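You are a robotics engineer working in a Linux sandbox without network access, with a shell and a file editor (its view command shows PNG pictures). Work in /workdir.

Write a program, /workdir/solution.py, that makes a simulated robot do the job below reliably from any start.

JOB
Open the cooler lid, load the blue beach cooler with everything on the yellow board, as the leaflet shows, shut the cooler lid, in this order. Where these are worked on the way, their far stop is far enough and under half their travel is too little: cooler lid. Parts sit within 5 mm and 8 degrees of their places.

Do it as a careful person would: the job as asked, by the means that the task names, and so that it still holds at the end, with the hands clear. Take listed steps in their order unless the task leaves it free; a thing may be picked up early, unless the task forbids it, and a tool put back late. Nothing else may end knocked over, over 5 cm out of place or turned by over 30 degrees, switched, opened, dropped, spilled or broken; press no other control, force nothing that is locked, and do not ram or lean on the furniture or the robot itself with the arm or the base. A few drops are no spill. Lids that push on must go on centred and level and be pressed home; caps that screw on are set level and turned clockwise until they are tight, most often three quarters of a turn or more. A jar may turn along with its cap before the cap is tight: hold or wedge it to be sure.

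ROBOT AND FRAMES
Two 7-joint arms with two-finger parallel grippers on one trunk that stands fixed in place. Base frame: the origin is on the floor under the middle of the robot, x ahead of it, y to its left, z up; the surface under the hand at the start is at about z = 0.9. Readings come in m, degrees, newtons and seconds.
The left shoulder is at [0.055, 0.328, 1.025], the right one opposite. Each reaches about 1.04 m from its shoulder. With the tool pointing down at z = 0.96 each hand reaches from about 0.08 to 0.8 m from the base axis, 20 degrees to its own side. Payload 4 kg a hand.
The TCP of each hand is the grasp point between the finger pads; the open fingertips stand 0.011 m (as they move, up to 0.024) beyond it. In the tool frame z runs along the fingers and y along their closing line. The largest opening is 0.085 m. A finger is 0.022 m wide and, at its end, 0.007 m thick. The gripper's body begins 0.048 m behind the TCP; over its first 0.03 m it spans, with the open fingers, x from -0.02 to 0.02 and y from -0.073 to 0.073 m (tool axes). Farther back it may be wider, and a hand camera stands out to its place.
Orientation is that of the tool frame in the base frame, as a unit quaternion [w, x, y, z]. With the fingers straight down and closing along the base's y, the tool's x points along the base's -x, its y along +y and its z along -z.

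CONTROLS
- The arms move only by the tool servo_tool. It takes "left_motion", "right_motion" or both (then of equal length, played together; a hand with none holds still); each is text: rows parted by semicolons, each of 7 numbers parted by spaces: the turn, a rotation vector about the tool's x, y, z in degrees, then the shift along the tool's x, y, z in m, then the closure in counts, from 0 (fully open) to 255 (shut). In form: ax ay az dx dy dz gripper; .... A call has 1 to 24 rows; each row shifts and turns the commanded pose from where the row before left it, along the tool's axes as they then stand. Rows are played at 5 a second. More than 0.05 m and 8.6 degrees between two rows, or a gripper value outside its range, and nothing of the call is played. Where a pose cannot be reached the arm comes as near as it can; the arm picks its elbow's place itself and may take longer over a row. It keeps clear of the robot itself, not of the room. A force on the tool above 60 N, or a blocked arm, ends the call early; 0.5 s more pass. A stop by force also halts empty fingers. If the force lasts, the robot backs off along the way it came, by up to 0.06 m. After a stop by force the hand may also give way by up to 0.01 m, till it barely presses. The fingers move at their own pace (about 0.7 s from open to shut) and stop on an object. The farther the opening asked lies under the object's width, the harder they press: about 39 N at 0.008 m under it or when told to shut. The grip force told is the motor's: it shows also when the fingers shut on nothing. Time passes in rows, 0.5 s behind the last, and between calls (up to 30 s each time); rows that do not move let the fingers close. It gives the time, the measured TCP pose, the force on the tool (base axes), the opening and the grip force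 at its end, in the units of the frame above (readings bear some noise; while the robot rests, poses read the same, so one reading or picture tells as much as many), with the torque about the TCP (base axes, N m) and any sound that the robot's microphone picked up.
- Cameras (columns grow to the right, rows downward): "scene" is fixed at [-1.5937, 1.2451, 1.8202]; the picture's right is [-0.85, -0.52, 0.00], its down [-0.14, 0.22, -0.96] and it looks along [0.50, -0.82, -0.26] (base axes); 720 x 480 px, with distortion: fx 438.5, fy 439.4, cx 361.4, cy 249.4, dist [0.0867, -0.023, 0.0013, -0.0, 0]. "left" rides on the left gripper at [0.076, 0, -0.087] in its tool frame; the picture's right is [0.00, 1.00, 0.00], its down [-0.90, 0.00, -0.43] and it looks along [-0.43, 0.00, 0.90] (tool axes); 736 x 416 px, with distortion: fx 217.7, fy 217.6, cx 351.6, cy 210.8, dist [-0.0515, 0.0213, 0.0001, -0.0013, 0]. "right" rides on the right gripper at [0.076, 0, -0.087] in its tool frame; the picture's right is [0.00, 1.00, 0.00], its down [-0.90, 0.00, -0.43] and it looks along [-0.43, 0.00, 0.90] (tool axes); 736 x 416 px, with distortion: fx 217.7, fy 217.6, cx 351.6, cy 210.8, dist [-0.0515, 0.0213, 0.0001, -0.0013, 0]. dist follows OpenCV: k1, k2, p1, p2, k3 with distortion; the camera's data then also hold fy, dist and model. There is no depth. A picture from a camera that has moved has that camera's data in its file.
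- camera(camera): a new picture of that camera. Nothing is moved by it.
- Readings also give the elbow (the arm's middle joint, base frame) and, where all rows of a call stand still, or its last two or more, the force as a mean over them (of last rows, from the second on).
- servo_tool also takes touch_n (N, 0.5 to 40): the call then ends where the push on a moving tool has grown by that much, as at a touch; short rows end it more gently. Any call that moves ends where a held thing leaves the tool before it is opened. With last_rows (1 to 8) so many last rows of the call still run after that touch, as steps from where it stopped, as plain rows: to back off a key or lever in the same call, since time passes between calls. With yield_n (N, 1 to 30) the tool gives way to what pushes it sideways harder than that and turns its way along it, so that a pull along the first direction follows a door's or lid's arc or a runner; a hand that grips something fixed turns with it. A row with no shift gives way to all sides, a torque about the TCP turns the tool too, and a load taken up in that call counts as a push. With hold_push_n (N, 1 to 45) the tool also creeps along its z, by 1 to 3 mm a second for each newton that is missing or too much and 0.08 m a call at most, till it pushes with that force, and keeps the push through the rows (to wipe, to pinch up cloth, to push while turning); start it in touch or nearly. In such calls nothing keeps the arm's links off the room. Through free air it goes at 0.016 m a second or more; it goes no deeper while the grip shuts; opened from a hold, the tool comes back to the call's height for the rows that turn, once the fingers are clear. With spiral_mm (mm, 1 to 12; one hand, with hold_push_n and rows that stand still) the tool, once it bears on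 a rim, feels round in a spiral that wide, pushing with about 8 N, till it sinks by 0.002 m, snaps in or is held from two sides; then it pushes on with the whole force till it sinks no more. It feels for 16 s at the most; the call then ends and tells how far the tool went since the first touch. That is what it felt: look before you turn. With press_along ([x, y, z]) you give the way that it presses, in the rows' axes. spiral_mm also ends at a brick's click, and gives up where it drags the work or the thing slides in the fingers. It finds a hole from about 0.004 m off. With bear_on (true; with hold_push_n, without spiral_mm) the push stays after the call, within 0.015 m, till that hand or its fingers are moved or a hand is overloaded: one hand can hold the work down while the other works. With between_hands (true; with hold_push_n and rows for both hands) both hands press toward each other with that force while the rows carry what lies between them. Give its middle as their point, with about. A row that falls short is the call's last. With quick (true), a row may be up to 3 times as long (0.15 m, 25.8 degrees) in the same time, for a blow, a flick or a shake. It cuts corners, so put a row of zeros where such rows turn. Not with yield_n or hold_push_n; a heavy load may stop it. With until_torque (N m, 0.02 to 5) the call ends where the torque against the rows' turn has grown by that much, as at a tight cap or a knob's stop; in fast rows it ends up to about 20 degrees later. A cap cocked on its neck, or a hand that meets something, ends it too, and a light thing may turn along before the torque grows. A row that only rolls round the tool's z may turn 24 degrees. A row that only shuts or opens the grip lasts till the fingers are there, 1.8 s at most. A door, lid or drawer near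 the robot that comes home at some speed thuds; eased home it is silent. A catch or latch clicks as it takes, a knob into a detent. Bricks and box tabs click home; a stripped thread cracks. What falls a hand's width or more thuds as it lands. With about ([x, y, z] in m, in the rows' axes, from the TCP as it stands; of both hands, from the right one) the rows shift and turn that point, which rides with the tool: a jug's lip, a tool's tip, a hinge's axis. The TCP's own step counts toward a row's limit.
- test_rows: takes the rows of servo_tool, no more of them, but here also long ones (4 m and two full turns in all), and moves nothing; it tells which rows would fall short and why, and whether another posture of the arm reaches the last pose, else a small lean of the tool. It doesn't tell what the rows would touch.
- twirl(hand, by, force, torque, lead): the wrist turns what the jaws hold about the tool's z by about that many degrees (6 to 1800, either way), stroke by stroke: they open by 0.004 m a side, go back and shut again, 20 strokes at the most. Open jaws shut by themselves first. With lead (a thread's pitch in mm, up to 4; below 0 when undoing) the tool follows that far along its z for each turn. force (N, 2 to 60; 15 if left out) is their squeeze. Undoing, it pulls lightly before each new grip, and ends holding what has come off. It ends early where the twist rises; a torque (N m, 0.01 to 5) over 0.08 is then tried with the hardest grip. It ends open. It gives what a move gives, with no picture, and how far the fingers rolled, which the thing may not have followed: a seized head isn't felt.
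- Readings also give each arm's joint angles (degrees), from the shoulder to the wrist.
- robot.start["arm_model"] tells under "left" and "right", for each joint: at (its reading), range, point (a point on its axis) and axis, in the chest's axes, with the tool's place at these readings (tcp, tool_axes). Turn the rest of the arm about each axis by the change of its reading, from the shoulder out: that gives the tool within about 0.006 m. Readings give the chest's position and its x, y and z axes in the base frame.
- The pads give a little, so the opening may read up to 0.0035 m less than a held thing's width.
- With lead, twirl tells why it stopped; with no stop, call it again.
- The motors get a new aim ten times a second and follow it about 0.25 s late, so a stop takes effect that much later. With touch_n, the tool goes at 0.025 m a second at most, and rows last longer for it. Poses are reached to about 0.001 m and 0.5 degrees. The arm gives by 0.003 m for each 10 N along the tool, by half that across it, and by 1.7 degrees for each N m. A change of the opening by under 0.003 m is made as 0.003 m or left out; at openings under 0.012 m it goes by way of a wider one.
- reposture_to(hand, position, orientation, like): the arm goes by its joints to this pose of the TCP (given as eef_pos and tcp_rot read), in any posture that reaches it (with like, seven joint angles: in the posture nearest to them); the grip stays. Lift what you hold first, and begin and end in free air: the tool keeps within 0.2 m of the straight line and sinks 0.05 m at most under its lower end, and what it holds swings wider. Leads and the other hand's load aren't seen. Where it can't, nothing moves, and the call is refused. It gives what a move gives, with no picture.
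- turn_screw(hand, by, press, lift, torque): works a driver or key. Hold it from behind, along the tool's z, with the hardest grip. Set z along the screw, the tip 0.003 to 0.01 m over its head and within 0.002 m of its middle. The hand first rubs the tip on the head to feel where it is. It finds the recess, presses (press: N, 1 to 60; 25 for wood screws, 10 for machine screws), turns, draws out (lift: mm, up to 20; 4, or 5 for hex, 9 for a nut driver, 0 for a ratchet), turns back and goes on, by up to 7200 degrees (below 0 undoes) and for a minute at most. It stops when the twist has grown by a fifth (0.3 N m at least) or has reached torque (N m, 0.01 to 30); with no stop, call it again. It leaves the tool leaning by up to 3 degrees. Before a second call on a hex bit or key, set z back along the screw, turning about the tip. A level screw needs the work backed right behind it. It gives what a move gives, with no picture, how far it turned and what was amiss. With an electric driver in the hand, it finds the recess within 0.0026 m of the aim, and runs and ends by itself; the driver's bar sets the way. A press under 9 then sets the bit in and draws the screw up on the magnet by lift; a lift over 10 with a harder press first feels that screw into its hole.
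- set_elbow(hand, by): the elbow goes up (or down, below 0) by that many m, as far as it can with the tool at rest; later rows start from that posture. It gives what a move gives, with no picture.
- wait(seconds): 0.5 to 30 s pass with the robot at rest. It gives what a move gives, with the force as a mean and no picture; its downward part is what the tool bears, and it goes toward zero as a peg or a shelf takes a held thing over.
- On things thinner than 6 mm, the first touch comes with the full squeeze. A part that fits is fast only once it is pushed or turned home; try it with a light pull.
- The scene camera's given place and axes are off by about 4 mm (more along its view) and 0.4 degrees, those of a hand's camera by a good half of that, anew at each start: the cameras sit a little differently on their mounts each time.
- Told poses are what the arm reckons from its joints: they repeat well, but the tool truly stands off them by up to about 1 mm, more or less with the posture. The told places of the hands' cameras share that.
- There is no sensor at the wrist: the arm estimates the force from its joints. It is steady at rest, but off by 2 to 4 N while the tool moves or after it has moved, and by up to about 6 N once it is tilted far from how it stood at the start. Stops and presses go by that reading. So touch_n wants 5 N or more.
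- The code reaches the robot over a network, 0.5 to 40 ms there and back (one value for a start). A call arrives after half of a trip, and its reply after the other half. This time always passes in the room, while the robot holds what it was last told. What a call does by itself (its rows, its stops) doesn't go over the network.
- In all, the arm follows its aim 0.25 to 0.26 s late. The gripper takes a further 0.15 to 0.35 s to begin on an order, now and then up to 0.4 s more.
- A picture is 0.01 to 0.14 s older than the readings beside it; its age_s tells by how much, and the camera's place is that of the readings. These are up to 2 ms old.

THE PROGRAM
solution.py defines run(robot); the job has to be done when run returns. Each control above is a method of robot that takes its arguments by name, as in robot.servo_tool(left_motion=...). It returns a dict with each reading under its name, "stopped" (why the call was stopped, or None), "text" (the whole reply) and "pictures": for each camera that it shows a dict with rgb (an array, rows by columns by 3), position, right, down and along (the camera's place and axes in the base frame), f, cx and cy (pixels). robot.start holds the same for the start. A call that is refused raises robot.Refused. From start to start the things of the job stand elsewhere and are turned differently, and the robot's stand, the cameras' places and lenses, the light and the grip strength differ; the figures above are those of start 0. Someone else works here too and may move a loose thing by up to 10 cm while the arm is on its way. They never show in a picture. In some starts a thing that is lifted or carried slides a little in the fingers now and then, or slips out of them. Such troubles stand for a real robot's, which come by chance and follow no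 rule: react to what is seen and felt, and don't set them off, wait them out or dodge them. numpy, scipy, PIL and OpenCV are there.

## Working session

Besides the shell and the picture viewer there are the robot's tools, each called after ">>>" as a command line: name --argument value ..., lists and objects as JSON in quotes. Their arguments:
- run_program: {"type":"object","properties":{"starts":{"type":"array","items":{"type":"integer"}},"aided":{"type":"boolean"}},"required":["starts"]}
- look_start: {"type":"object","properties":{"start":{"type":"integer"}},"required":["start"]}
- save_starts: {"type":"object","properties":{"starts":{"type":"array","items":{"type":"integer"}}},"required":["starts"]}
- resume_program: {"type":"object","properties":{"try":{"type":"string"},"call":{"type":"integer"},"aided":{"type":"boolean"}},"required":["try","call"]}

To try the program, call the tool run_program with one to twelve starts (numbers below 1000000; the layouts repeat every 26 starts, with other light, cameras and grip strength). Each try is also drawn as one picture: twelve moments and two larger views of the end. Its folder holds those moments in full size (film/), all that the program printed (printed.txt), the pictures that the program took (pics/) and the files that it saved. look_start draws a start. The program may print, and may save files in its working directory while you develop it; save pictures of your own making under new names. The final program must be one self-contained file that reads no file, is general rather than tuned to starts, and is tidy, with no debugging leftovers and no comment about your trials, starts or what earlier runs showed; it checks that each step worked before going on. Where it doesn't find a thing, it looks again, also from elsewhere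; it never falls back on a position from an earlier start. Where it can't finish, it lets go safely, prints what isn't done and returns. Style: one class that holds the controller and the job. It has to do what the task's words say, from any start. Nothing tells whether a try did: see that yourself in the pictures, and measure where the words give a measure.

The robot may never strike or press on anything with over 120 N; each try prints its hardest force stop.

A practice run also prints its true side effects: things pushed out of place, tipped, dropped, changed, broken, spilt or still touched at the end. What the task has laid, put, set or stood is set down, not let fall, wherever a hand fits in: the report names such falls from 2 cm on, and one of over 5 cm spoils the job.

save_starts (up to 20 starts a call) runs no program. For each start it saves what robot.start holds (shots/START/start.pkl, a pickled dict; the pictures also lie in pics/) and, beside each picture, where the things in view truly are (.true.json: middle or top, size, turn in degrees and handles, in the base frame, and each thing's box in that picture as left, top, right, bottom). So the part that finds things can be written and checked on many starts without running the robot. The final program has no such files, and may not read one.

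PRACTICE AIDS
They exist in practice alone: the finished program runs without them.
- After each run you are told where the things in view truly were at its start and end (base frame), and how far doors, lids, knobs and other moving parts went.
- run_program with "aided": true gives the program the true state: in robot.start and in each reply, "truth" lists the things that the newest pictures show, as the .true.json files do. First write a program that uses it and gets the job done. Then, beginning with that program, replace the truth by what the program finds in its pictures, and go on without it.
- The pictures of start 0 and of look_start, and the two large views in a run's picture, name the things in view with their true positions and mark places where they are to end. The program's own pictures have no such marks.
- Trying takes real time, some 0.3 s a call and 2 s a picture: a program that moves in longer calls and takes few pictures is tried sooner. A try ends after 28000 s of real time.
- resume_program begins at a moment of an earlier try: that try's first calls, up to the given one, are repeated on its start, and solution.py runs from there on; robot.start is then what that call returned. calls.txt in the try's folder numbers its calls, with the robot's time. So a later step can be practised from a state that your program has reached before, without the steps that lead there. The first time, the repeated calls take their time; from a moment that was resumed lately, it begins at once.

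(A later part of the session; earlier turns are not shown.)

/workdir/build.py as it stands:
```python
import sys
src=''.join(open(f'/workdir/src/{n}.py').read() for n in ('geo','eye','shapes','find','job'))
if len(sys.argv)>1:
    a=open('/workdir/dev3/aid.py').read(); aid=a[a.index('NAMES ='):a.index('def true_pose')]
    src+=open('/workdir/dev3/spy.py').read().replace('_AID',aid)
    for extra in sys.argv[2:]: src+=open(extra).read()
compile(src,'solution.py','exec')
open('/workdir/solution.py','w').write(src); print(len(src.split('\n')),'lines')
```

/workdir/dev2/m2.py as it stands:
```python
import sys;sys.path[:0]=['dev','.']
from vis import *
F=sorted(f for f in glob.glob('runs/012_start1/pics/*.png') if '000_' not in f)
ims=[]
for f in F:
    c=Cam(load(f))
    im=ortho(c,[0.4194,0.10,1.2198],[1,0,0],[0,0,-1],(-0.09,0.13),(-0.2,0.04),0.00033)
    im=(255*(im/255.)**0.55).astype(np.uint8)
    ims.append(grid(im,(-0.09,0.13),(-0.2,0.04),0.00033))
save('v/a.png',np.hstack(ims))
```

```bash
cd /workdir; sed -n 1,370p src/job.py
```

```text
SIDE = {"left": 1, "right": -1}
SAFE = RIM + 0.075
STEM = 0.006
LANES = [side * y for side in (1, -1) for y in (0.15, 0.2145, 0.255, 0.295, 0.335, 0.378)]
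UPRIGHT = np.cos(np.radians(5))


class Trouble(Exception):
    """A step went wrong; the hand backs off and the step is tried anew."""


class CoolerJob:
    def __init__(self, robot):
        self.robot, self.state = robot, robot.start
        self.mounts = {hand: camera_mount(robot.start["pictures"][hand]) for hand in SIDE}
        self.hand, self.width = "left", OPENING
        self.cooler = self.board = self.overview = self.way_back = None
        self.nest = shift(z=FLOOR)
        self.done, self.loaded, self.tried, self.latched, self.failures = [], [], [], False, 0
        self.likely = {"thermometer": -0.32, "marker": 0.32}

    # ---- Controller: one hand works at a time, the other waits aside.

    def reading(self, name):
        return self.state[f"{self.hand}_{name}"]

    def tcp(self):
        w, x, y, z = self.reading("tcp_rot")
        pose = shift(*self.reading("eef_pos"))
        pose[:3, :3] = Rotation.from_quat([x, y, z, w]).as_matrix()
        return pose

    def rows(self, poses, step, angle):
        """The rows that lead straight from pose to pose, none longer than the step and the angle."""
        closure = int(np.clip(round(255 * (1 - self.width / OPENING)), 0, 255))
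        rows = []
        for start, end in zip([self.tcp(), *poses], poses):
            count = int(max(1, *np.ceil(np.divide(gap(start, end), (step, angle)))))
            change = offset(inv(start) @ end) / count
            for done in range(count):
                row = np.r_[np.degrees(change[3:]), Rotation.from_rotvec(-done * change[3:]).apply(change[:3])]
                rows.append(" ".join(f"{value:.5f}" for value in row) + f" {closure}")
        return rows

    def reaches(self, poses):
        with suppress(self.robot.Refused):
            return "fall short" not in self.robot.test_rows(**{f"{self.hand}_motion": "; ".join(self.rows(poses, 1, 180))})["text"]
        return False

    def play(self, poses, step=0.04, **options):
        """Runs straight from pose to pose; tells whether the way was gone to its end."""
        rows = self.rows(poses, step, min(7.5, 250 * step))
        for first in range(0, len(rows), 24):
            self.state = self.robot.servo_tool(**{f"{self.hand}_motion": "; ".join(rows[first:first + 24])}, **options)
            if "left the tool" in self.state["text"] and self.way_back:
                raise Trouble("the part slipped out of the fingers")
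            if self.state["stopped"] or "out of reach" in self.state["text"]:
                return False
        return True

    def move(self, *poses, step=0.04):
        done = self.play(poses, step)
        distance, angle = gap(self.tcp(), poses[-1])
        if not done or distance > 0.006 or angle > 3:
            raise Trouble(f"the {self.hand} hand did not get where it was sent")

    def feel(self, pose, force=6, step=0.005):
        """Creeps to a pose until something is touched twice; gives the distance that is left."""
        for _ in range(2):
            if self.play([pose], step, touch_n=force):
                break
        return gap(self.tcp(), pose)[0]

    def grip(self, width):
        self.width = width
        self.play([self.tcp()])
        return self.reading("gripper_width")

    def look(self):
        self.reply = self.robot.camera(camera=self.hand)
        picture, opening = self.reply["pictures"][self.hand], self.reading("gripper_width")
        if self.mounts[self.hand][1] < 0.8 and opening > 0.084:
            self.mounts[self.hand] = max(self.mounts[self.hand], camera_mount(picture), key=lambda item: item[1])
        return View(picture, self.mounts[self.hand][0], opening)

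    def wrist(self, pose, hand=None):
        """Where the wrist stands from the shoulder."""
        return pose[:3, 3] - 0.309 * pose[:3, 2] - [0.06, 0.33 * SIDE[hand or self.hand], 1.025]

    def stretch(self, pose, hand=None):
        return np.linalg.norm(self.wrist(pose, hand))

    def azimuth(self, pose):
        x, y, _ = self.wrist(pose)
        return np.degrees(np.arctan2(y, x))

    def roll(self, pose):
        """Roughly the last joint's angle."""
        return wrap(np.degrees(np.arctan2(pose[0, 1], -pose[1, 1])) - self.azimuth(pose))

    def eased(self, pose, about=None):
        """The pose, leaned about a point as little as brings it into reach."""
        pivot = shift(*(pose if about is None else about)[:3, 3])
        leaned = [pivot @ turn("y", -lean) @ inv(pivot) @ pose for lean in range(35)]
        return next((pose for pose in leaned if self.stretch(pose) < 0.715), leaned[-1])

    def reposture(self, pose):
        x, y, z, w = Rotation.from_matrix(pose[:3, :3]).as_quat()
        like = [-self.azimuth(pose), 0, 0, 85, 0, 70, self.roll(pose)]
        self.state = self.robot.reposture_to(hand=self.hand, position=pose[:3, 3].tolist(), orientation=[w, x, y, z], like=like)

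    def way_round(self, here, pose):
        """A straight way on which the wrist turns in the direction that its last joint allows."""
        twist = self.roll(pose) - self.roll(here)
        shares = (0.25, 0.5, 0.75) if abs(twist) > 90 else ()
        return [blend(here @ turn("z", -twist * k), pose @ turn("z", twist * (1 - k)), k) for k in shares] + [pose]

    def swing(self, pose):
        self.move(*self.way_round(self.tcp(), pose))

    def route(self, pose, height=SAFE):
        """The way to a pose over all that stands on the counter."""
        start, end = (self.eased(at_height(p, max(p[2, 3], height))) for p in (self.tcp(), pose))
        return [start, *self.way_round(start, end), pose]

    def travel(self, pose):
        self.move(*self.route(pose))

    def unwind(self, pose):
        """Takes the empty hand high over the board and from there to a pose, in a plain posture."""
        here, self.width = self.tcp(), OPENING
        high = shift(*([0.35, np.clip(pose[1, 3], -0.35, 0.35), 1.26] - here[:3, 3])) @ here
        if not self.play([self.eased(at_height(here, max(here[2, 3], SAFE))), plumbed(high)]):
            here = plumbed(self.tcp())
            self.play([self.eased(at_height(here, here[2, 3] + 0.02)), self.eased(at_height(here, 1.22))])
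        if self.tcp()[2, 3] < SAFE + 0.03:
            self.reposture(self.eased(at_height(plumbed(here), 1.26)))
        self.reposture(pose)

    def park(self):
        self.unwind(shift(0.30, 0.52 * SIDE[self.hand], 1.30) @ tool(30 * SIDE[self.hand], 20))

    def limber(self):
        """Opens the hand, and unwinds the arm if its joints have wandered far."""
        self.width, joints = OPENING, np.abs(self.reading("joint angles"))
        if max(joints[0], joints[2]) > 70 or joints[5] > 112 or joints[6] > 100:
            self.unwind(shift(0.36, 0.28 * SIDE[self.hand], 1.26) @ tool(0, 20))

    def approach(self, hand, pose):
        """Brings this hand, empty and open, to a pose."""
        if hand != self.hand:
            self.park()
            self.hand = hand
        self.limber()
        self.travel(pose)

    def viewpoint(self, target, distance, attitude, up=12):
        """The tool's pose at which its camera sees the target from that far, clear of the fingers."""
        sight = place(attitude @ turn("y", -up), [0, 0, distance]) + place(attitude, CAMERA[:3, 3])
        return shift(*(target - sight)) @ attitude

    def take(self, pose, width, *lift):
        """Creeps to a grasp, shuts the fingers on something of that width and lifts it along the given shifts."""
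        if self.feel(pose) > 0.005:
            raise Trouble("the fingers met something on their way")
        opening = self.width
        if abs(self.grip(0.0) - width) > 0.004:
            self.grip(opening)
            raise Trouble("the fingers did not close on the part")
        grasp = self.tcp()
        self.way_back = opening, [change @ grasp for change in reversed(lift)], grasp
        self.move(*(change @ grasp for change in lift), step=0.01)
        return grasp

    def release(self, width):
        self.way_back = None
        self.grip(width)

    def back_off(self):
        """Puts back what the hand still holds and takes it up to where it is clear of everything."""
        way_back, self.way_back, self.overview = self.way_back, None, None
        if way_back and self.grip(0.0) > 0.003:
            opening, above, grasp = way_back
            with suppress(Trouble, self.robot.Refused):
                high = self.eased(at_height(above[0], SAFE + 0.13))
                if not self.play(self.route(high, high[2, 3])):
                    self.reposture(high)
                self.move(above[0])
                self.move(*above, step=0.01)
                self.feel(grasp)
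            self.grip(opening)
        here = self.tcp()
        self.play([self.eased(at_height(here, here[2, 3] + 0.04)), self.eased(at_height(here, max(here[2, 3] + 0.04, SAFE)))], 0.02)
        self.grip(OPENING)
        self.limber()

    # ---- The lid

    def see_cooler(self, view, shut=False):
        """Brings the cooler's pose up to date; tells whether it was found."""
        for reach in (0.012, 0.12):
            pose, support = find_cooler(view, self.cooler, shut, reach, reach)
            if support > (0.55 if shut else 0.7):
                self.cooler = pose
                return True
        return False

    def search_cooler(self):
        for x, y, pitch in ((0.36, -0.2, 45), (0.4, -0.05, 40), (0.4, -0.4, 40)):
            self.approach("right", shift(x, y, 1.27) @ tool(0, pitch))
            pose, support = find_cooler(self.look(), shift(0.65, y + 0.05), True, 0.2, 0.36)
            if support > 0.52:
                return pose
        raise Trouble("the cooler was not found")

    def lid_angle(self):
        if self.cooler is None:
            self.cooler = self.search_cooler()
        self.approach("right", self.cooler @ shift(-0.2, 0.02 * self.failures, RIM + 0.14) @ tool(0, 62))
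        view = self.look()
        if not (self.see_cooler(view) or self.see_cooler(view, shut=True)):
            raise Trouble("the cooler was not found")
        return find_lid(view, self.cooler)

    def look_inside(self):
        self.width = OPENING
        self.travel(self.eased(self.cooler @ shift(-0.065, 0, RIM + 0.11) @ tool(0, 25), self.cooler @ shift(z=RIM)))
        view = self.look()
        if not self.see_cooler(view):
            raise Trouble("the open cooler was not found")
        return view

    def is_open(self):
        return self.lid_angle() > 98 and self.look_inside() is not None

    def lid_hold(self, angle, inward=0.0):
        """The tool's pose with the lid's tab between the fingers."""
        radius = np.interp(angle, [45, 80], [0.2245, 0.223]) - inward
        tab = self.cooler @ shift(*place(HINGE @ turn("y", angle), [-radius, 0, 0.013]))
        return self.eased(tab @ tool(0, np.interp(angle, [0, 45, 85, 108], [52, 66, 66, 56])) @ shift(z=-0.0076), tab)

    def take_lid(self):
        angle = self.lid_angle()
        angle = 0 if angle < 5 else 108 if angle > 100 else angle
        self.move(self.lid_hold(angle) @ shift(z=-0.05))
        if angle == 0 and not self.see_cooler(self.look(), shut=True):
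            raise Trouble("the lid's tab was not found")
        self.move(self.lid_hold(angle) @ shift(z=-0.03))
        if self.feel(self.lid_hold(angle)) > 0.005:
            raise Trouble("the fingers met the lid")
        if abs(self.grip(0.076) - 0.08) > 0.0015:
            self.leave_lid()
            raise Trouble("the fingers did not close on the lid's tab")
        return angle

    def leave_lid(self):
        self.grip(OPENING)
        self.play([self.tcp() @ shift(z=-0.06)], step=0.02)

    def open_lid(self):
        """Swings the lid back, bearing a little toward its hinge so that the empty cooler is not lifted."""
        angles = np.r_[np.arange(self.take_lid() + 3, 106, 3), 106]
        self.play([self.lid_hold(angle, np.interp(angle, [55, 78], [0, 0.004])) for angle in angles])
        self.leave_lid()

    def shut_lid(self):
        angle = self.take_lid()
        if self.play([self.lid_hold(between) for between in np.arange(angle - 3, 8, -3)]):
            for between in range(min(7, int(angle)), -5, -1):
                self.play([self.lid_hold(between)])
                pressed = self.reading("force")[2] > 30
                self.latched = "click" in self.state["text"] or (pressed and self.tcp()[2, 3] < self.lid_hold(0)[2, 3] + 0.002)
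                if self.latched or pressed:
                    break
        self.leave_lid()

    # ---- The insert, the stones and the packs

    def survey(self, aside=0.0):
        middle = self.cooler @ shift(-0.27, 0.07) if self.board is None else self.board
        pose = middle @ shift(-0.05, aside, 1.22) @ tool(0, 22)
        self.approach("left" if pose[1, 3] > 0.06 else "right", pose)
        self.overview = self.look()
        if self.board is None:
            board, support = find_board(self.overview, middle)
            self.board = board if support > 0.42 else None

    def locate(self, name):
        """Where a part stands: by the last overview or else by new ones, in its holder or anywhere on the board."""
        part = PARTS[name]
        for aside in (0.0, -0.15, 0.15):
            if aside or self.overview is None:
                self.survey(aside)
            if self.board is None:
                continue
            top = self.board @ shift(z=BOARD)
            patches = [(top @ shift(y=y), 0.02, 0.006, [np.eye(4)], 0.001) for y in part.holders]
            patches += [(top @ shift(y=aside), 0.1, 0.3 if part.holders else 0.14, turns("z", range(-90, 90, 4)), 0.003, 6)]
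            if part.holders:
                patches += [(top @ shift(0, np.sign(aside) * 0.24, 0.004), 0.04, 0.16, turns("x", range(-44, 45, 4)), 0.002, 8)]
            for patch in patches:
                pose = find_standing(self.overview, part, self.board, *patch)
                if pose is not None:
                    return pose
        raise Trouble(f"the {name} was not found")

    def see_standing(self, name, near, least=0.57):
        upright, attitudes = shift(*near[:3, 3]) @ turn("z", heading(near)), turns("z", (-2, 0, 2))
        if PARTS[name].holders and near[2, 2] < UPRIGHT:
            attitudes = [inv(upright) @ near @ lean for lean in turns("x", (-4, 0, 4))]
        pose = find_standing(self.look(), PARTS[name], self.board, upright, 0.012, 0.008, attitudes, 0.001, least=least)
        if pose is None:
            raise Trouble(f"the {name} is no longer where it was")
        return pose

    def pick(self, name, pose, hand, opening):
        """Lifts a standing part; gives its pose in the tool's frame and the way on to above the cooler's rim."""
        part, azimuth = PARTS[name], np.degrees(np.arctan2(pose[1, 3] - 0.33 * SIDE[hand], 0.6))
        if name == "insert" and abs(wrap(heading(pose) - azimuth)) > 90:
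            pose = pose @ turn("z", 180)
        self.approach(hand, self.viewpoint(place(pose, [0, 0, 0.06]), 0.27, turn("x", 0.4 * azimuth) @ tool(0, 20)))
        pose = self.see_standing(name, pose, 0.47)
        self.swing(pose @ shift(z=0.06) @ part.hold)
        pose = self.see_standing(name, pose)
        self.width = opening
        self.move(pose @ shift(z=0.035) @ part.hold)
        lift = [shift(*0.045 * pose[:3, 2])]
        if name == "insert":
            far = place(pose, np.c_[rounded(0.0835, 0.1232, 0.0135), np.zeros(20)])[:, 0].max()
            clear_of_handle = min(0, self.cooler[0, 3] - 0.157 - far)
            lift = [shift(z=0.012), shift(clear_of_handle, 0, 0.012), shift(clear_of_handle, 0, 0.057)]
        held = inv(self.take(pose @ part.hold, part.width, *lift)) @ pose
        here = self.tcp()
        aside = here[1, 3] - self.cooler[1, 3]
        return held, [shift(z=0.075) @ here, shift(0, np.clip(aside, -0.25, 0.25) - aside, 0.13) @ here]

    def seat(self, name):
        return self.cooler @ (shift(z=FLOOR) if name == "insert" else self.nest) @ PARTS[name].seat

    def contents(self):
        inside = [(PARTS[name].shape, self.cooler @ self.nest @ PARTS[name].seat) for name in self.loaded]
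        return [(OPEN_COOLER, self.cooler), *inside]

    def posed(self, pose, held):
        """The tool's pose that brings the held part to this pose, leaned if that is out of reach."""
        return self.eased(pose @ inv(held), pose)

    def aim(self, name, held):
        """Measures anew how the part sits in the fingers."""
        view = self.look()
        pose, support = find_held(view, PARTS[name], view.tool @ held)
        if support < 0.5:
            raise Trouble(f"the {name} does not sit in the fingers as it was taken")
        seen = inv(view.tool) @ pose
        if PARTS[name].head and abs(place(inv(held) @ seen, [0, 0, -0.044])[0]) < 0.004:
            return blend(held, seen, 0.5)
        return seen

    def lower(self, seat, held, over, inside, home):
        """Feels a part into its opening, a little aside if it strikes the edge, and on down. Heights are over the seat."""
        for x, y in ((0, 0), (0, 2.5), (0, -2.5), (2.5, 0), (-2.5, 0), (0, 5), (0, -5), (5, 0), (-5, 0)):
            aimed = shift(x / 1000, y / 1000) @ seat
            self.move(self.posed(aimed @ shift(z=over), held), step=0.02)
            if (self.feel(self.posed(aimed @ shift(z=inside), held), step=0.003) < 0.004
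                    and self.feel(aimed @ shift(z=home) @ inv(held), force=7) < 0.016):
                return
            self.move(self.posed(aimed @ shift(z=over), held), step=0.02)
        raise Trouble("the part does not go into its place")
```

```bash
cd /workdir; sed -n 371,720p src/job.py
```

```text
    def load_insert(self, name):
        held, way = self.pick(name, self.locate(name), "right", 0.04)
        rim = RIM - FLOOR
        self.move(*way, self.seat(name) @ shift(z=rim + 0.025) @ inv(held), step=0.03)
        held = self.aim(name, held)
        self.lower(self.seat(name), held, rim + 0.008, rim - 0.025, -0.002)
        self.release(0.04)
        self.move(shift(z=0.06) @ self.tcp(), step=0.03)

    def load_stone(self, name):
        held, way = self.pick(name, self.locate(name), "right", 0.055)
        inward = -np.sign(PARTS[name].seat[1, 3])
        self.move(*way, self.posed(self.seat(name) @ shift(0, 0.02 * inward, 0.16), held), step=0.03)
        held = self.aim(name, held)
        way = [self.seat(name) @ shift(0, y * inward, z) for y, z in ((0.015, 0.13), (0.008, 0.1), (0.004, 0.07))]
        self.move(*(self.posed(pose, held) for pose in way), step=0.02)
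        self.lower(self.seat(name), held, 0.047, 0.02, -0.0015)
        self.release(0.05)
        here = self.tcp()
        self.move(self.eased(shift(0, 0.008 * inward, 0.04) @ here), self.eased(shift(-0.06, 0.058 * inward, 0.1) @ here), step=0.02)

    def pack_hand(self, name, pose):
        """The hand that stretches least to take the pack and to seat it, and that stretch."""
        ends = pose @ shift(z=0.12) @ PARTS[name].hold, shift(z=0.04) @ self.seat(name) @ PARTS[name].hold
        stretches = {hand: max(self.stretch(end, hand) for end in ends) for hand in SIDE}
        return min(stretches.items(), key=lambda item: item[1] + 0.03 * (item[0] != self.hand))

    def stand_up(self, name, pose):
        """Sets a pack that leans out of the right hand's reach into the leftmost holder."""
        held, way = self.pick(name, pose, "left", 0.055)
        holder = self.board @ shift(0, max(PARTS[name].holders), BOARD)
        self.move(way[0], self.posed(holder @ shift(z=0.125), held), step=0.03)
        self.lower(holder, self.aim(name, held), 0.045, 0.02, -0.0015)
        self.release(0.055)
        self.move(shift(z=0.06) @ self.tcp(), step=0.02)
        self.overview = None

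    def load_pack(self, name):
        pose = self.locate(name)
        if pose[2, 2] < UPRIGHT and self.pack_hand(name, pose)[1] > 0.72:
            self.stand_up(name, pose)
            pose = self.locate(name)
        held, way = self.pick(name, pose, self.pack_hand(name, pose)[0], 0.055)
        outward = np.sign(PARTS[name].seat[1, 3])
        lean = shift(0, 0.001 * outward)
        if abs(PARTS[name].seat[1, 3]) > 0.05:
            lean = lean @ shift(z=0.0014) @ turn("x", 6 * outward)
        self.move(*way, self.posed(shift(z=0.16) @ self.seat(name) @ lean, held), step=0.03)
        held = self.aim(name, held)
        seat = self.seat(name) @ lean
        self.move(*(self.posed(shift(z=z) @ seat, held) for z in (0.12, 0.08)), step=0.02)
        self.lower(seat, held, 0.047, 0.02, -0.0015)
        self.release(0.03)
        self.move(self.eased(shift(*0.035 * seat[:3, 2]) @ self.tcp()), step=0.01)
        self.move(self.eased(shift(-0.03, 0, 0.04) @ self.tcp()))

    def is_loaded(self, name):
        """Looks into the cooler: does the part sit in its place?"""
        view, part = self.look_inside(), PARTS[name]
        others = self.contents()[:1] + self.contents()[2:]
        if name != "insert":
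            others.append((part.shape, self.seat(name)))
        guess = at_height(self.cooler @ self.nest, self.cooler[2, 3] + FLOOR)
        pose, support = seek(view, PARTS["insert"].shape, guess, 0.003, 0.003, [np.eye(4)], 0.001, (1.5, 1.5, 0.4, 0, 0, 0.7), others)[0]
        if support > 0.55:
            self.nest = inv(self.cooler) @ pose
        if name == "insert":
            return support > 0.6
        leans = (0,) if part.head else (-6, -3, 0, 3, 6)
        poses = [self.seat(name) @ turn("x", lean) for lean in leans]
        guess = search([view], part.shape, poses, lattice(0.003, 0.003, 0, 0.001), self.contents(), pitch=3)[0][1]
        pose, support = fit([view], part.shape, guess, (1, 1, 1, 2, 1, 1), self.contents())
        return support > (0.59 if "stone" in name else 0.5) and shade(view, part, pose) > 0.7

    # ---- The pins: each is pinched by its stem, laid out in the board's middle and taken there by its head.

    def lying(self, name, x, y, stem):
        height = 0.0165 if name == "thermometer" else 0.0065
        return self.board @ shift(x, y, BOARD + height) @ turn("z", stem + 180) @ turn("y", 90)

    def pin_hand(self, point):
        return "left" if point[1] > self.board[1, 3] + 0.15 else "right"

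    def locate_pin(self, name, xs=(-0.15, 0.22), ys=(-0.49, 0.58), others=()):
        """Looks over a patch of the board and the counter round it, first where the pin is likeliest."""
        lookouts = [(y, lean) for y in (-0.32, 0.0, 0.32) if ys[0] < y < ys[1] for lean in (0, -22 if y else 22)]
        lookouts.sort(key=lambda item: (abs(item[0] - self.likely[name]), bool(item[1]) != self.failures % 2))
        best, merit, others = None, 0.0, [(COOLER_BULK, self.cooler), *others]
        for y, lean in lookouts:
            target = place(self.board, [0, y, BOARD])
            self.approach(self.pin_hand(target), self.viewpoint(target, 0.37, turn("x", lean) @ tool(0, 15), up=16))
            for found, support, pose in find_pins(self.look(), name, self.board, others, xs, np.clip([y - 0.26, y + 0.26], *ys)):
                doubt = 0.1 * self.tries_at(pose, 360) + 0.4 * max(0, abs(place(inv(self.board), pose[:3, 3])[1] - self.likely[name]) - 0.2)
                if found > 1.45 and support > 0.42 and found - doubt > merit:
                    best, merit = pose, found - doubt
            if merit > 1.9:
                break
        return best

    def tries_at(self, pose, within):
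        """How often this step has been tried at this place, with an attitude within so many degrees."""
        return sum(distance < 0.025 and angle < within for distance, angle in (gap(pose, tried) for tried in self.tried))

    def see_pin(self, name, near, earlier=None):
        """The pin's pose by a new picture, alone or together with an earlier one."""
        view, walls = self.look(), [(TRAY, self.board)]
        if earlier is None:
            x, y, _ = place(inv(self.board), near[:3, 3])
            found = find_pins(view, name, self.board, [], (x - 0.06, x + 0.06), (y - 0.06, y + 0.06), [near])
            _, support, pose = max(found, key=lambda item: item[0] + item[1])
        else:
            pose, support = fit_pin([earlier, view], name, self.board, near, walls)
            support = min(support, fit([view], PARTS[name].shape, pose, (1, 1, 1, 1, 1, 1), walls)[1])
        if support < 0.43:
            raise Trouble(f"the {name} is no longer where it was")
        return pose, view

    def clearance(self, pose, opening):
        """Least distances of the gripper from the surfaces below and from what stands on them."""
        tip, half = fingertip(opening), opening / 2
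        outline = [(0.011, half, tip - 0.04), (0.011, half, tip - 0.02), (0.011, half, tip), (0.011, 0, tip), (0.011, half + 0.007, tip),
                   (0.011, half + 0.013, tip - 0.006), (0.014, half + 0.014, tip - 0.04), (0.014, half + 0.031, tip - 0.047),
                   (0.018, 0.066, -0.075), (0.038, 0.03, -0.105), (0.045, 0.045, -0.25)]
        line = np.concatenate([np.linspace(a, b, 5) for a, b in zip(outline, outline[1:])])
        points = [line * [sx, sy, 1] for sx in np.linspace(-1, 1, 7) for sy in (-1, 1)]
        points.append([[x, y, z] for x, z in ((0.088, -0.087), (0.1, -0.11), (-0.053, -0.087)) for y in (-0.02, 0.02)])
        points = place(pose, np.concatenate(points))
        x, y, z = place(inv(self.board), points).T
        floor = np.minimum(z - COUNTER, np.max([abs(x) - 0.107, abs(y) - 0.462, z - BOARD], 0))
        things = [np.max([abs(x) - 0.05, abs(abs(y)[:, None] - WALLS).min(1) - 0.0023, z - BOARD - 0.032], 0),
                  np.maximum(np.hypot(x, abs(y) - 0.41) - 0.009, z - BOARD - 0.032),
                  np.maximum(y + 0.464, 0.87 * (0.55 * (z - BOARD) - 0.12 - x))]
        if not self.loaded:
            things += [np.maximum(abs(abs(y) - middle) - 0.013, np.hypot(x, z - BOARD - 0.0485) - radius)
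                       for middle, radius in ((0.335, 0.0575), (0.255, 0.0575), (0.18, 0.07))]
        x, y, z = place(inv(self.cooler), points).T
        things += [np.max([abs(x) - 0.106, abs(y) - 0.146, z - RIM], 0), np.max([abs(x + 0.07) - 0.075, abs(y) - 0.16, abs(z - 1.0) - 0.03], 0)]
        return floor.min(), np.min(things)

    def pinches(self, name, pose, rest, like):
        """Ways to pinch a pin and lay it down at rest, best first: the tool's poses there and here, and the width held."""
        def strain(grasp, width):
            floor, things = self.clearance(grasp, width + 0.01)
            excesses = (0.0012 - floor, 0.008 - things, 0.001 - things, abs(self.roll(grasp)) - 140, grasp[2, 2] + 0.65,
                        0.36 - self.stretch(grasp), self.stretch(grasp) - 0.7)
            return np.maximum(excesses, 0) @ (400, 100, 800, 0.025, 3, 10, 30)

        part, upward = PARTS[name], np.degrees(np.arctan2(-pose[2, 1], -pose[2, 0]))
        rolls = range(0, 360, 15) if abs(pose[2, 2]) > 0.8 else upward + np.arange(-36, 37, 12)
        if name == "marker":
            rolls = [roll for roll in rolls if abs(wrap(roll, 180)) < 60]
        places = [(-along, STEM) for along in (0.02, 0.016, 0.028, 0.036)] + [(part.head / 2, part.width)]
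        options = []
        for pitch, spin in product((90, 75, 105, 62, 118, 135), (0, 180)):
            holds = []
            for (along, width), depth in product(places, (0.008, 0.006, 0.004, 0.0025)):
                hold = shift(z=along) @ tool(0, pitch, spin) @ shift(z=depth - fingertip(width))
                on_head = max(0, 0.015 + 0.014 * max(0, -hold[2, 2]) + along * abs(hold[0, 2])) if along < 0 else 0.001
                cost = strain(rest @ hold, width) + 400 * on_head - 30 * depth + abs(pitch - 90) / 300 + 8 * abs(along + 0.02)
                holds.append((cost, hold, width))
            for roll in rolls:
                rolled, aslant = pose @ turn("z", roll), abs(wrap(roll, 180)) * (name == "marker")
                cost, hold, width = min(((cost + strain(rolled @ hold, width) + aslant * (width + 0.004), hold, width)
                                         for cost, hold, width in holds), key=lambda item: item[0])
                grasp = rolled @ hold
                cost += (1 + grasp[2, 2]) / 3 + 0.3 * (self.tries_at(grasp, 20) + self.tries_at(grasp @ turn("z", 180), 12))
                if cost < 3 + self.failures / 4:
                    change = 0 if like is None else min(gap(like, grasp)[1] / 100, 0.4)
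                    options.append((cost + change, grasp, rest @ hold, width))
        return [option[1:] for option in sorted(options, key=lambda option: option[0])]

    def is_clear(self, way, margin):
        poses = [blend(a, b, share) for a, b in zip(way, way[1:]) for share in np.arange(1, 7) / 6]
        return all(self.clearance(pose, self.width)[1] > margin for pose in poses)

    def plan_pinch(self, name, pose, rest, like=None):
        """The best pinch that the arm can carry through: the way to before it, the grasp, its width and the way on to the rest."""
        here = self.tcp()
        for grasp, down, width in self.pinches(name, pose, rest, like)[:40]:
            way_in, high, self.width = [], at_height(here, max(here[2, 3], BOARD + 0.16)), width + 0.01
            if like is None or gap(like, grasp)[0] > 0.03 or gap(like, grasp)[1] > 26:
                way_in = [high, *self.way_round(high, grasp @ shift(z=-0.16)), grasp @ shift(z=-0.085)]
            for height in BOARD + np.array([0.09 if self.loaded else 0.17, 0.21]):
                start = at_height(grasp @ shift(z=-0.08), height)
                way_on = [start, *self.way_round(start, at_height(down, height)), shift(z=0.03) @ down, down]
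                if (self.is_clear([*way_in, grasp @ shift(z=-0.05)], 0) and self.is_clear(way_on[:-2], 0.004)
                        and self.reaches([*way_in, grasp @ shift(z=-0.05), grasp, *way_on, shift(z=0.12) @ down])):
                    return way_in, grasp, width, way_on
        return None

    def rake(self, head):
        """Pushes a pin that lies between the empty holders out along its lane, with shut fingers."""
        x, y, _ = place(inv(self.board), head)
        lane = min(LANES, key=lambda lane: abs(lane - y))
        if self.loaded and -0.07 < x < 0.09 and abs(lane - y) < 0.02:
            start, end = (self.board @ shift(along, lane, BOARD + 0.003 + fingertip(0)) @ tool(90) for along in (x - 0.07, max(x, 0.051)))
            self.width = 0.0
            self.travel(shift(z=0.045) @ start)
            if self.feel(start) < 0.005:
                self.feel(end)

    def lay_out(self, name, pose, rest):
        """Pinches a pin, by its stem if there is room, and lays it down again as given."""
        hand = self.pin_hand(pose[:3, 3])
        if self.failures % 2 and abs(pose[1, 3]) < 0.2:
            hand = "left" if hand == "right" else "right"
        lean = 20 if hand == "right" and pose[1, 3] > self.board[1, 3] - 0.15 else -20
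        self.tried.append(pose)
        self.approach(hand, self.viewpoint([*pose[:2, 3], BOARD + 0.02], 0.28, turn("x", lean) @ tool(0, 15)))
        pose, view = self.see_pin(name, pose)
        self.overview = grasp = None
        try:
            for _ in range(4):
                plan = self.plan_pinch(name, pose, rest, grasp)
                if plan is None:
                    self.rake(place(pose, [0, 0, PARTS[name].head / 2]))
                    raise Trouble(f"the {name} lay where the {self.hand} hand could not get at it")
                way_in, grasp, width, way_on = plan
                if not way_in:
                    break
                self.move(*way_in)
                pose, _ = self.see_pin(name, pose, view)
        finally:
            self.tried += [] if grasp is None else [grasp]
        self.move(grasp @ shift(z=-0.05), grasp @ shift(z=-0.03))
        roofed = self.clearance(shift(z=0.04) @ grasp, width)[1] < 0.004
        self.take(grasp, width, shift(*(-0.04 * grasp[:3, 2])) if roofed else shift(z=0.04))
        self.move(*way_on[:-1])
        self.feel(way_on[-1], step=0.003)
        self.release(width + 0.024)
        self.move(shift(z=0.04) @ way_on[-1], step=0.02)
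        self.move(shift(z=0.12) @ way_on[-1])

    def secure_thermometer(self):
        """Lays the thermometer safely if it could roll off the board's front edge."""
        name, insert = "thermometer", self.locate("insert")
        pose = self.locate_pin(name, (-0.13, -0.07), (-0.49, -0.14), [(INSERT_BULK, insert)])
        if pose is not None:
            on_board = inv(self.board) @ pose
            x, _, z = place(on_board, [0, 0, 0.007])
            if z > BOARD + 0.011 and x + 0.105 < 0.018 * abs(on_board[1, 2]):
                self.lay_out(name, pose, self.lying(name, -0.06, -0.295, 180))

    def load_pin(self, name):
        part, rest = PARTS[name], self.lying(name, 0, 0.085, 98)

        def at_rest(pose):
            return gap(pose, rest)[0] < 0.03 and pose[:3, 2] @ rest[:3, 2] > 0.94 and pose[:3, 0] @ rest[:3, 0] > 0.9

        pose = self.locate_pin(name)
        if pose is None:
            raise Trouble(f"the {name} was not found")
        if not at_rest(pose):
            self.lay_out(name, pose, rest)
            self.likely[name] = 0.0
        self.approach("right", self.viewpoint(rest[:3, 3], 0.25, tool(90, 35)))
        pose, view = self.see_pin(name, rest)
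        if not at_rest(pose):
            raise Trouble(f"the {name} did not stay where it was laid")
        grasp = pose @ part.hold @ shift(z=-0.02)
        self.move(shift(z=0.08) @ grasp, shift(z=0.025) @ grasp)
        pose, _ = self.see_pin(name, pose, view)
        self.width = part.width + 0.016
        self.move(shift(z=0.02) @ pose @ part.hold)
        held = inv(self.take(pose @ part.hold, part.width, shift(z=0.03))) @ pose
        held[1, 3] = 0
        beside = self.cooler @ shift(-0.17, 0, RIM + 0.1) @ tool(0, 24, 180)
        before_wall = self.seat("thermometer") @ shift(z=0.122) @ inv(held)
        self.move(shift(z=0.19) @ self.tcp(), beside, before_wall)
        held = self.aim(name, held)
        self.move(self.posed(self.seat(name) @ shift(z=0.1), held))
        self.lower(self.seat(name), held, 0.048, 0.028, 0.01)
        self.release(part.width + 0.005)
        here = self.tcp()
        self.move(shift(z=0.04) @ here, step=0.01)
        self.move(shift(-0.03, 0, 0.1) @ here, self.cooler @ shift(-0.15, 0, RIM + 0.13) @ tool(90, 0))

    def see_dial(self):
        """Where the seated thermometer stands, and by how many degrees its dial has yet to turn."""
        seat, self.width = self.seat("thermometer"), 0.038
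        self.move(*self.route(shift(z=0.035) @ seat @ DIAL_HOLD, RIM + 0.01))
        pose, needle, support = find_dial(self.look(), seat)
        if support < 0.5:
            raise Trouble("the dial was not found")
        return shift(*(pose[:2, 3] - seat[:2, 3])) @ seat, wrap(NEEDLE - needle)

    def turn_dial(self):
        """Turns the thermometer in its tube, in strokes for which it is raised clear of the packs."""
        for _ in range(7):
            pose, angle = self.see_dial()
            if abs(angle) < 3:
                break
            stroke = np.clip(angle, -45, 45)
            raised = shift(z=min(0.013, 0.003 + abs(stroke) / 2000)) @ pose
            self.move(shift(z=0.012) @ pose @ DIAL_HOLD, step=0.02)
            self.feel(pose @ DIAL_HOLD)
            self.grip(0.0)
            self.play([raised @ DIAL_HOLD, self.eased(raised @ turn("z", stroke) @ DIAL_HOLD)], step=0.02)
            self.grip(0.038)
            self.move(self.eased(shift(z=0.018) @ self.tcp()), step=0.02)

    # ---- The job

    def insist(self, step, action, check, tries):
        """Repeats a step until it is seen to have worked."""
        self.tried = []
        for failures in range(tries):
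            self.failures = failures
            try:
                if not (failures and check()):
                    action()
                    if not check():
                        print(f"{step}: not seen to have worked")
                        continue
                self.done.append(step)
                return True
            except (Trouble, self.robot.Refused) as trouble:
                print(f"{step}: {trouble}")
                with suppress(Trouble, self.robot.Refused):
                    self.back_off()
        return False

    def work(self):
        """Does the steps in their order, as far as they can be done."""
        if not self.insist("open the lid", self.open_lid, self.is_open, 4):
            return
        self.insist("secure the thermometer", self.secure_thermometer, lambda: True, 1)
        for name, part in PARTS.items():
            load = self.load_pin if part.head else getattr(self, "load_" + name.split()[-1])
            if not self.insist(name, lambda: load(name), lambda: self.is_loaded(name), 9 if part.head else 6):
                return
            self.loaded.append(name)
            if name == "thermometer":
                self.insist("turn the dial upright", self.turn_dial, lambda: abs(self.see_dial()[1]) < 5, 3)
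        self.insist("shut the lid", self.shut_lid, lambda: self.latched and self.lid_angle() < 5, 4)

    def run(self):
        self.work()
        with suppress(Trouble, self.robot.Refused):
            self.park()
        undone = [step for step in ("open the lid", *PARTS, "turn the dial upright", "shut the lid") if step not in self.done]
        print("Not done: " + ", ".join(undone) if undone else "The cooler is loaded and shut.")


def run(robot):
    CoolerJob(robot).run()
```

```bash
cd /workdir; cat dev3/spy.py; cat dev3/ev.py; cat dev3/x8.py; cat dev3/res.py; cat dev3/m2.py; ls runs | tail -30
```

```text
import pickle, traceback, sys
_AID
PINS = {n: dict(stem=0.044) for n in ("thermometer", "marker")}
class Spy(CoolerJob):
    def __init__(s, robot):
        s.log = open("log.txt", "w"); s.shots = []; s.last = things(robot.start); s.step = ""
        super().__init__(robot)
    def say(s, *a): print(f"{s.state['time_s']:6.1f}", *a, file=s.log, flush=True)
    def play(s, poses, step=0.04, **o):
        try: return super().play(poses, step, **o)
        finally:
            r = s.state
            if len(poses):
                extra = [l[:140] for l in r["text"].split("\n") if "heard" in l or "reach" in l]
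                s.say(sys._getframe(1).f_code.co_name, sys._getframe(2).f_code.co_name, s.hand[0], poses[-1][:3, 3].round(3), "e", ((s.tcp()[:3, 3] - poses[-1][:3, 3]) * 1000).round(1), "F", s.reading("force"),
                      "w", s.reading("gripper_width"), s.reading("finger_force"), "J", np.round(s.reading("joint angles")).astype(int), (r["stopped"] or "")[:110], *extra)
    def look(s):
        v = super().look(); r = s.reply; s.last = things(r); p = dict(r["pictures"][s.hand]); p["rgb"] = None
        tag = sys._getframe(1).f_code.co_name + "<" + sys._getframe(2).f_code.co_name
        s.shots.append(dict(hand=s.hand, name=s.step, tag=tag, truth=s.last, pic=p, tcp=s.tcp(), width=s.reading("gripper_width"), time=s.state["time_s"], cooler=s.cooler, board=s.board, nest=s.nest, loaded=list(s.loaded)))
        s.say("  LOOK", len(s.shots) - 1, s.step, tag); return v
    def judge(s, what, name, pose, limit):
        c = [t for t in s.last if t["name"] == NAMES.get(name, name.replace(" pack", " tortilla pack"))]
        if not c: s.say("    ", what, name, pose[:3, 3].round(3)); return
        t = min(c, key=lambda t: np.linalg.norm(np.array(t["centre"]) - pose[:3, 3]))
        mid = t["size"][2] / 2 - (0.044 if name in PINS else 0)
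        e = (place(pose, [0, 0, mid]) - t["centre"]) * 1000
        tilt = np.degrees(np.arccos(np.clip(pose[2, 2], -1, 1))) - t.get("tilt", 0)
        s.say("    ", what, name, t["centre"], t.get("yaw"), t.get("tilt"), "err", e.round(1), round(tilt))
        if (np.linalg.norm(e) > limit or abs(tilt) > limit + 2) and (what != "locate" or np.linalg.norm(e) > 40): print(round(s.state["time_s"]), "OFF", what, name, e.round(), round(tilt))
    def see_standing(s, name, *a):
        p = super().see_standing(name, *a); s.judge("standing", name, p, 4.5); return p
    def see_pin(s, name, near, earlier=None):
        p, v = super().see_pin(name, near, earlier); s.judge("pin", name, p, 5 if earlier else 25); return p, v
    def locate_pin(s, name, *a):
        p = super().locate_pin(name, *a)
        if p is not None: s.judge("locate", name, p, 25)
        else: s.say("     locate none")
        return p
    def aim(s, name, held):
        h = super().aim(name, held); s.judge("held", name, s.tcp() @ h, 3.5); s.say("     slide", (offset(inv(held) @ h) / np.repeat([1e-3, np.pi / 180], 3)).round(1)); return h
    def see_dial(s):
        p, a = super().see_dial(); t = [t for t in s.last if "therm" in t["name"]]
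        if t: s.say("     dial", a, "true", round(wrap(heading(s.seat("insert")) - 90 - t[0]["yaw"])), ((p[:2, 3] - t[0]["centre"][:2]) * 1000).round(1), t[0]["tilt"])
        return p, a
    def lid_angle(s):
        a = super().lid_angle(); s.say("     lid", round(a)); return a
    def lower(s, *a):
        t = s.state["time_s"]; super().lower(*a); s.say("     lowered in", round(s.state["time_s"] - t))
        if s.state["time_s"] - t > 12: print(round(t), "SLOW lower", s.step, round(s.state["time_s"] - t))
    def back_off(s):
        tb = sys.exc_info()[2]
        where = [f.name for f in traceback.extract_tb(tb)][2:] if tb else []
        print("   at", round(s.state["time_s"]), "shot", len(s.shots) - 1, ">".join(where)); s.say("TROUBLE", sys.exc_info()[1], where); super().back_off()
    def insist(s, what, *a):
        s.step = what; s.say("STEP", what); return super().insist(what, *a)
def run(robot):
    j = Spy(robot)
    try: j.run(); print(round(j.state["time_s"]))
    except Exception as e: print("CRASH", j.state["time_s"], repr(e)[:200], [(f.name, f.lineno) for f in traceback.extract_tb(e.__traceback__)])
    pickle.dump(j.shots, open("shots.pkl", "wb"))
import sys,time; sys.path[:0]=['/workdir/dev3','/workdir']
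from ds import *
from tools_m import montage
exec(open('/workdir/src/geo.py').read()+open('/workdir/src/eye.py').read()+open('/workdir/src/shapes.py').read()+open('/workdir/src/find.py').read())
np.set_printoptions(precision=4,suppress=True,linewidth=170)
PINS={n:dict(stem=0.044) for n in ("thermometer","marker")}
_a=open('/workdir/dev3/aid.py').read(); exec(_a[:_a.index('class Aided')])
FP,FM=pickle.load(open('/workdir/dev3/fing.pkl','rb'))
SC=np.repeat([1e-3,np.pi/180],3)
BIAS=np.eye(4)
if os.path.exists('/workdir/dev3/bias.npy'): BIAS=nudge(np.load('/workdir/dev3/bias.npy'))
_M=pickle.load(open('/workdir/dev3/mounts.pkl','rb')) if os.path.exists('/workdir/dev3/mounts.pkl') else {}
def mount(run,h):
    run=next((r for r,k in _M if k==h and r.split('start')[1]==run.split('start')[1] and not np.allclose(_M[r,k],np.eye(4))),run)
    if (run,h) not in _M:
        st=run.split('start')[1]; f=f'/workdir/shots/{st}/start.pkl'
        P=[pickle.load(open(f,'rb'))['pictures'][h]] if os.path.exists(f) else [pic(s) for s in shots(run) if s['hand']==h and s['width']>0.084][:3]
        _M[run,h]=max((camera_mount(p) for p in P),key=lambda m:m[1])[0] if P else np.eye(4); pickle.dump(_M,open('/workdir/dev3/mounts.pkl','wb'))
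    return _M[run,h]
RUNS=sorted({r for r,h in FM if h=='right' and not r.startswith('013')})
def sel(name,tags,runs=None):
    for run in runs or RUNS:
        for s in shots(run):
            if name in s['name'] and any(s['tag']==t or (t.endswith('*') and s['tag'].startswith(t[:-1])) for t in tags):
                s['run']=run; yield s
def view(s): return View(pic(s),mount(s['run'],s['hand']),s['width'])
def overlay(v,items,size=None,k=4,gamma=1.0,others=(),centre=None):
    P=np.concatenate([v.project(v.outline(sh,T,2.5,others)[0]) for sh,T in items])
    if centre is None: centre=(P.min(0)+P.max(0))/2 if len(P) else (352,208)
    if size is None: size=np.ptp(P,axis=0)+30
    o=np.round(np.array(centre)-np.array(size)/2).astype(int); w,h=map(int,size)
    M=np.array([[k,0,-o[0]*k+(k-1)/2],[0,k,-o[1]*k+(k-1)/2]],float)
    im=cv2.warpAffine(np.clip(255*(np.maximum(v.rgb,0)/255)**gamma,0,255).astype(np.uint8)[:,:,::-1].copy(),M,(w*k,h*k),flags=cv2.INTER_CUBIC)
    for p in P:
        x,y=np.round(M@[*p,1]).astype(int)
        if 0<=y<h*k-1 and 0<=x<w*k-1: im[y:y+2,x:x+2]=(255,0,255)
    return im
def run(robot):
    j = Spy(robot); rng = np.random.default_rng(int(abs(robot.start["pictures"]["left"]["f"]) * 1000))
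    blocked = set(); stones = rng.random() < 0.45
    def truth(name, y):
        c = [t for t in j.last if t["name"] == NAMES.get(name, name.replace(" pack", " tortilla pack")) and t["centre"][0] < j.cooler[0, 3] - 0.1]
        if not c: return None
        t = min(c, key=lambda t: abs(t["centre"][1] - y)); return place(inv(j.board), t["centre"]).round(3).tolist(), t["yaw"], t["tilt"]
    try:
        j.insist("open the lid", j.open_lid, j.is_open, 4)
        for name, part in list(PARTS.items())[:7]:
            load = getattr(j, "load_" + name.split()[-1]); j.step = name
            side = 1 if name.split()[0] in ("left", "blue", "green") else -1
            if side in blocked: continue
            if name != "insert" and (stones or "pack" in name):
                for k in range(3):
                    try:
                        pose = j.locate(name); hand = "right" if "stone" in name else j.pack_hand(name, pose)[0]
                        held, way = j.pick(name, pose, hand, 0.055)
                        j.move(shift(*rng.normal(0, 0.002, 2), rng.uniform(0.03, 0.11)) @ j.tcp(), step=0.03); j.release(0.06); j.back_off()
                        j.survey(0.15 * side); t = truth(name, pose[1, 3]); j.overview = None
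                        print(name, len(j.shots) - 1, t)
                        if t is None or t[2] > 6:
                            j.survey(0)
                            if t: 
                                for lean in (-20, 20):
                                    target = place(j.board, t[0]); j.approach(j.pin_hand(target), j.viewpoint(target, 0.28, turn("x", lean) @ tool(0, 15))); j.look()
                            j.overview = None; break
                    except Trouble as e: print(name, e); j.back_off()
            if j.insist(name, lambda: load(name), lambda: j.is_loaded(name), 1): j.loaded.append(name)
            else: blocked.add(side)
    except Exception as e: print("CRASH", j.state["time_s"], repr(e)[:200], [(f.name, f.lineno) for f in traceback.extract_tb(e.__traceback__)])
    pickle.dump(j.shots, open("shots.pkl", "wb"))
# usage: res.py RUN SHOT [extra.py] : builds solution.py to go on from that look; prints the call number
exec(open('/workdir/dev3/ev.py').read())
import subprocess,re
run,i=sys.argv[1],int(sys.argv[2]); s=shots(run)[i]; st=run.split('start')[1]
M={h:mount(run,h).tolist() for h in ('left','right')}
call=int(os.path.basename(s['file']).split('_')[0]); 
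code=f'''
_mounts = {M}
def run(robot):
    global camera_mount
    real = camera_mount; order = iter(("left", "right")); robot.start["pictures"] = dict(left=0, right=0)
    camera_mount = lambda p: (np.array(_mounts[next(order)]), 1.0)
    j = Spy(robot); camera_mount = real
    j.state = robot.wait(seconds=0.5); j.hand = {s['hand']!r}
    j.cooler, j.board, j.nest = (a and np.array(a) for a in {[None if s[k] is None else s[k].tolist() for k in ('cooler','board','nest')]})
    j.loaded = {s['loaded']}
    try:
        if "practice" in globals(): practice(j)
        else:
            for name, part in PARTS.items():
                if name in j.loaded: continue
                load = j.load_pin if part.head else getattr(j, "load_" + name.split()[-1])
                print(name, j.insist(name, lambda: load(name), lambda: j.is_loaded(name), 3)); j.loaded.append(name); break
    except Exception as e: print("CRASH", j.state["time_s"], repr(e)[:200], [(f.name, f.lineno) for f in traceback.extract_tb(e.__traceback__)])
    pickle.dump(j.shots, open("shots.pkl", "wb"))
'''
open('/workdir/dev3/_res.py','w').write(code)
subprocess.run(['python3','/workdir/build.py','spy','/workdir/dev3/_res.py']+sys.argv[3:])
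print(s['file'],s['time'],s['tag'])
for l in open(f'/workdir/runs/{run}/calls.txt'):
    if 'camera' in l and f"{s['time']:.1f}" in l: print(l[:100])
exec(open('/workdir/dev3/ev.py').read())
F=[];L=[]
for a in sys.argv[1].split(','):
    r,st,i=a.split(':'); s=shots(f'{r}_start{st}')[int(i)]; F.append(s['file']); L.append(f"{a} {s['name']} {s['tag']}")
montage(F,'v/a.png',cols=int(sys.argv[2]) if len(sys.argv)>2 else 2,labels=L,scale=float(sys.argv[3]) if len(sys.argv)>3 else 1)
042_start60
043_start81
043_start82
043_start83
043_start85
043_start86
043_start88
043_start89
043_start91
043_start92
044_start81
045_start81
046_start100
046_start101
046_start103
046_start107
046_start78
046_start84
046_start90
046_start94
046_start95
046_start97
046_start98
046_start99
047_start1
047_start11
047_start13
047_start4
047_start5
047_start9
```

```bash
cd /workdir; cp -r src src_old/v8; python3 build.py; cat dev3/chk.py; cat dev3/ds.py
```

```text
1341 lines
exec(open('/workdir/dev3/ev.py').read())
import re
for d in sorted(glob.glob(f'/workdir/runs/{sys.argv[1]}_start*'),key=lambda d:int(d.split('start')[1])):
    run=os.path.basename(d)
    try: S=shots(run)
    except Exception as e: print(run,'no shots'); continue
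    L=[s for s in S if 'look_inside' in s['tag']]
    if not L: print(run,'none'); continue
    s=L[-1]; ins=[t for t in s['truth'] if t['name']=='cooler insert']
    if not ins: print(run,'no insert'); continue
    I=shift(*ins[0]['centre'][:2])@turn('z',wrap(ins[0]['yaw']+90,180)); out=[]
    for n,p in PARTS.items():
        c=[t for t in s['truth'] if t['name']==NAMES.get(n,n.replace(' pack',' tortilla pack'))]
        if not c: out.append(n[:3]+'?'); continue
        t=min(c,key=lambda t:np.linalg.norm(place(inv(I),t['centre'])[:2]-p.seat[:2,3]))
        e=(place(inv(I),t['centre'])-[*p.seat[:2,3],0])*1000
        out.append(f"{n[:3]}({e[0]:.0f},{e[1]:.0f},{e[2]:.0f}|{t.get('tilt',0)},{wrap(t['yaw']-heading(I)+90,360 if n=='thermometer' else 180):.0f})")
    print(run[4:],*out)
import pickle,glob,json,cv2,numpy as np,os
def shots(run):
    S=pickle.load(open(f'/workdir/runs/{run}/shots.pkl','rb'))
    F=sorted(f for f in glob.glob(f'/workdir/runs/{run}/pics/*.png') if not os.path.basename(f).startswith('000'))
    F.sort(key=lambda f:int(os.path.basename(f).split('_')[0])); F=F[-len(S):] if S else F
    for s,f in zip(S,F): s['file']=f
    return S[:len(F)]
def pic(s):
    p=dict(s['pic']); p['rgb']=cv2.imread(s['file'])[:,:,::-1].copy(); return p
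```

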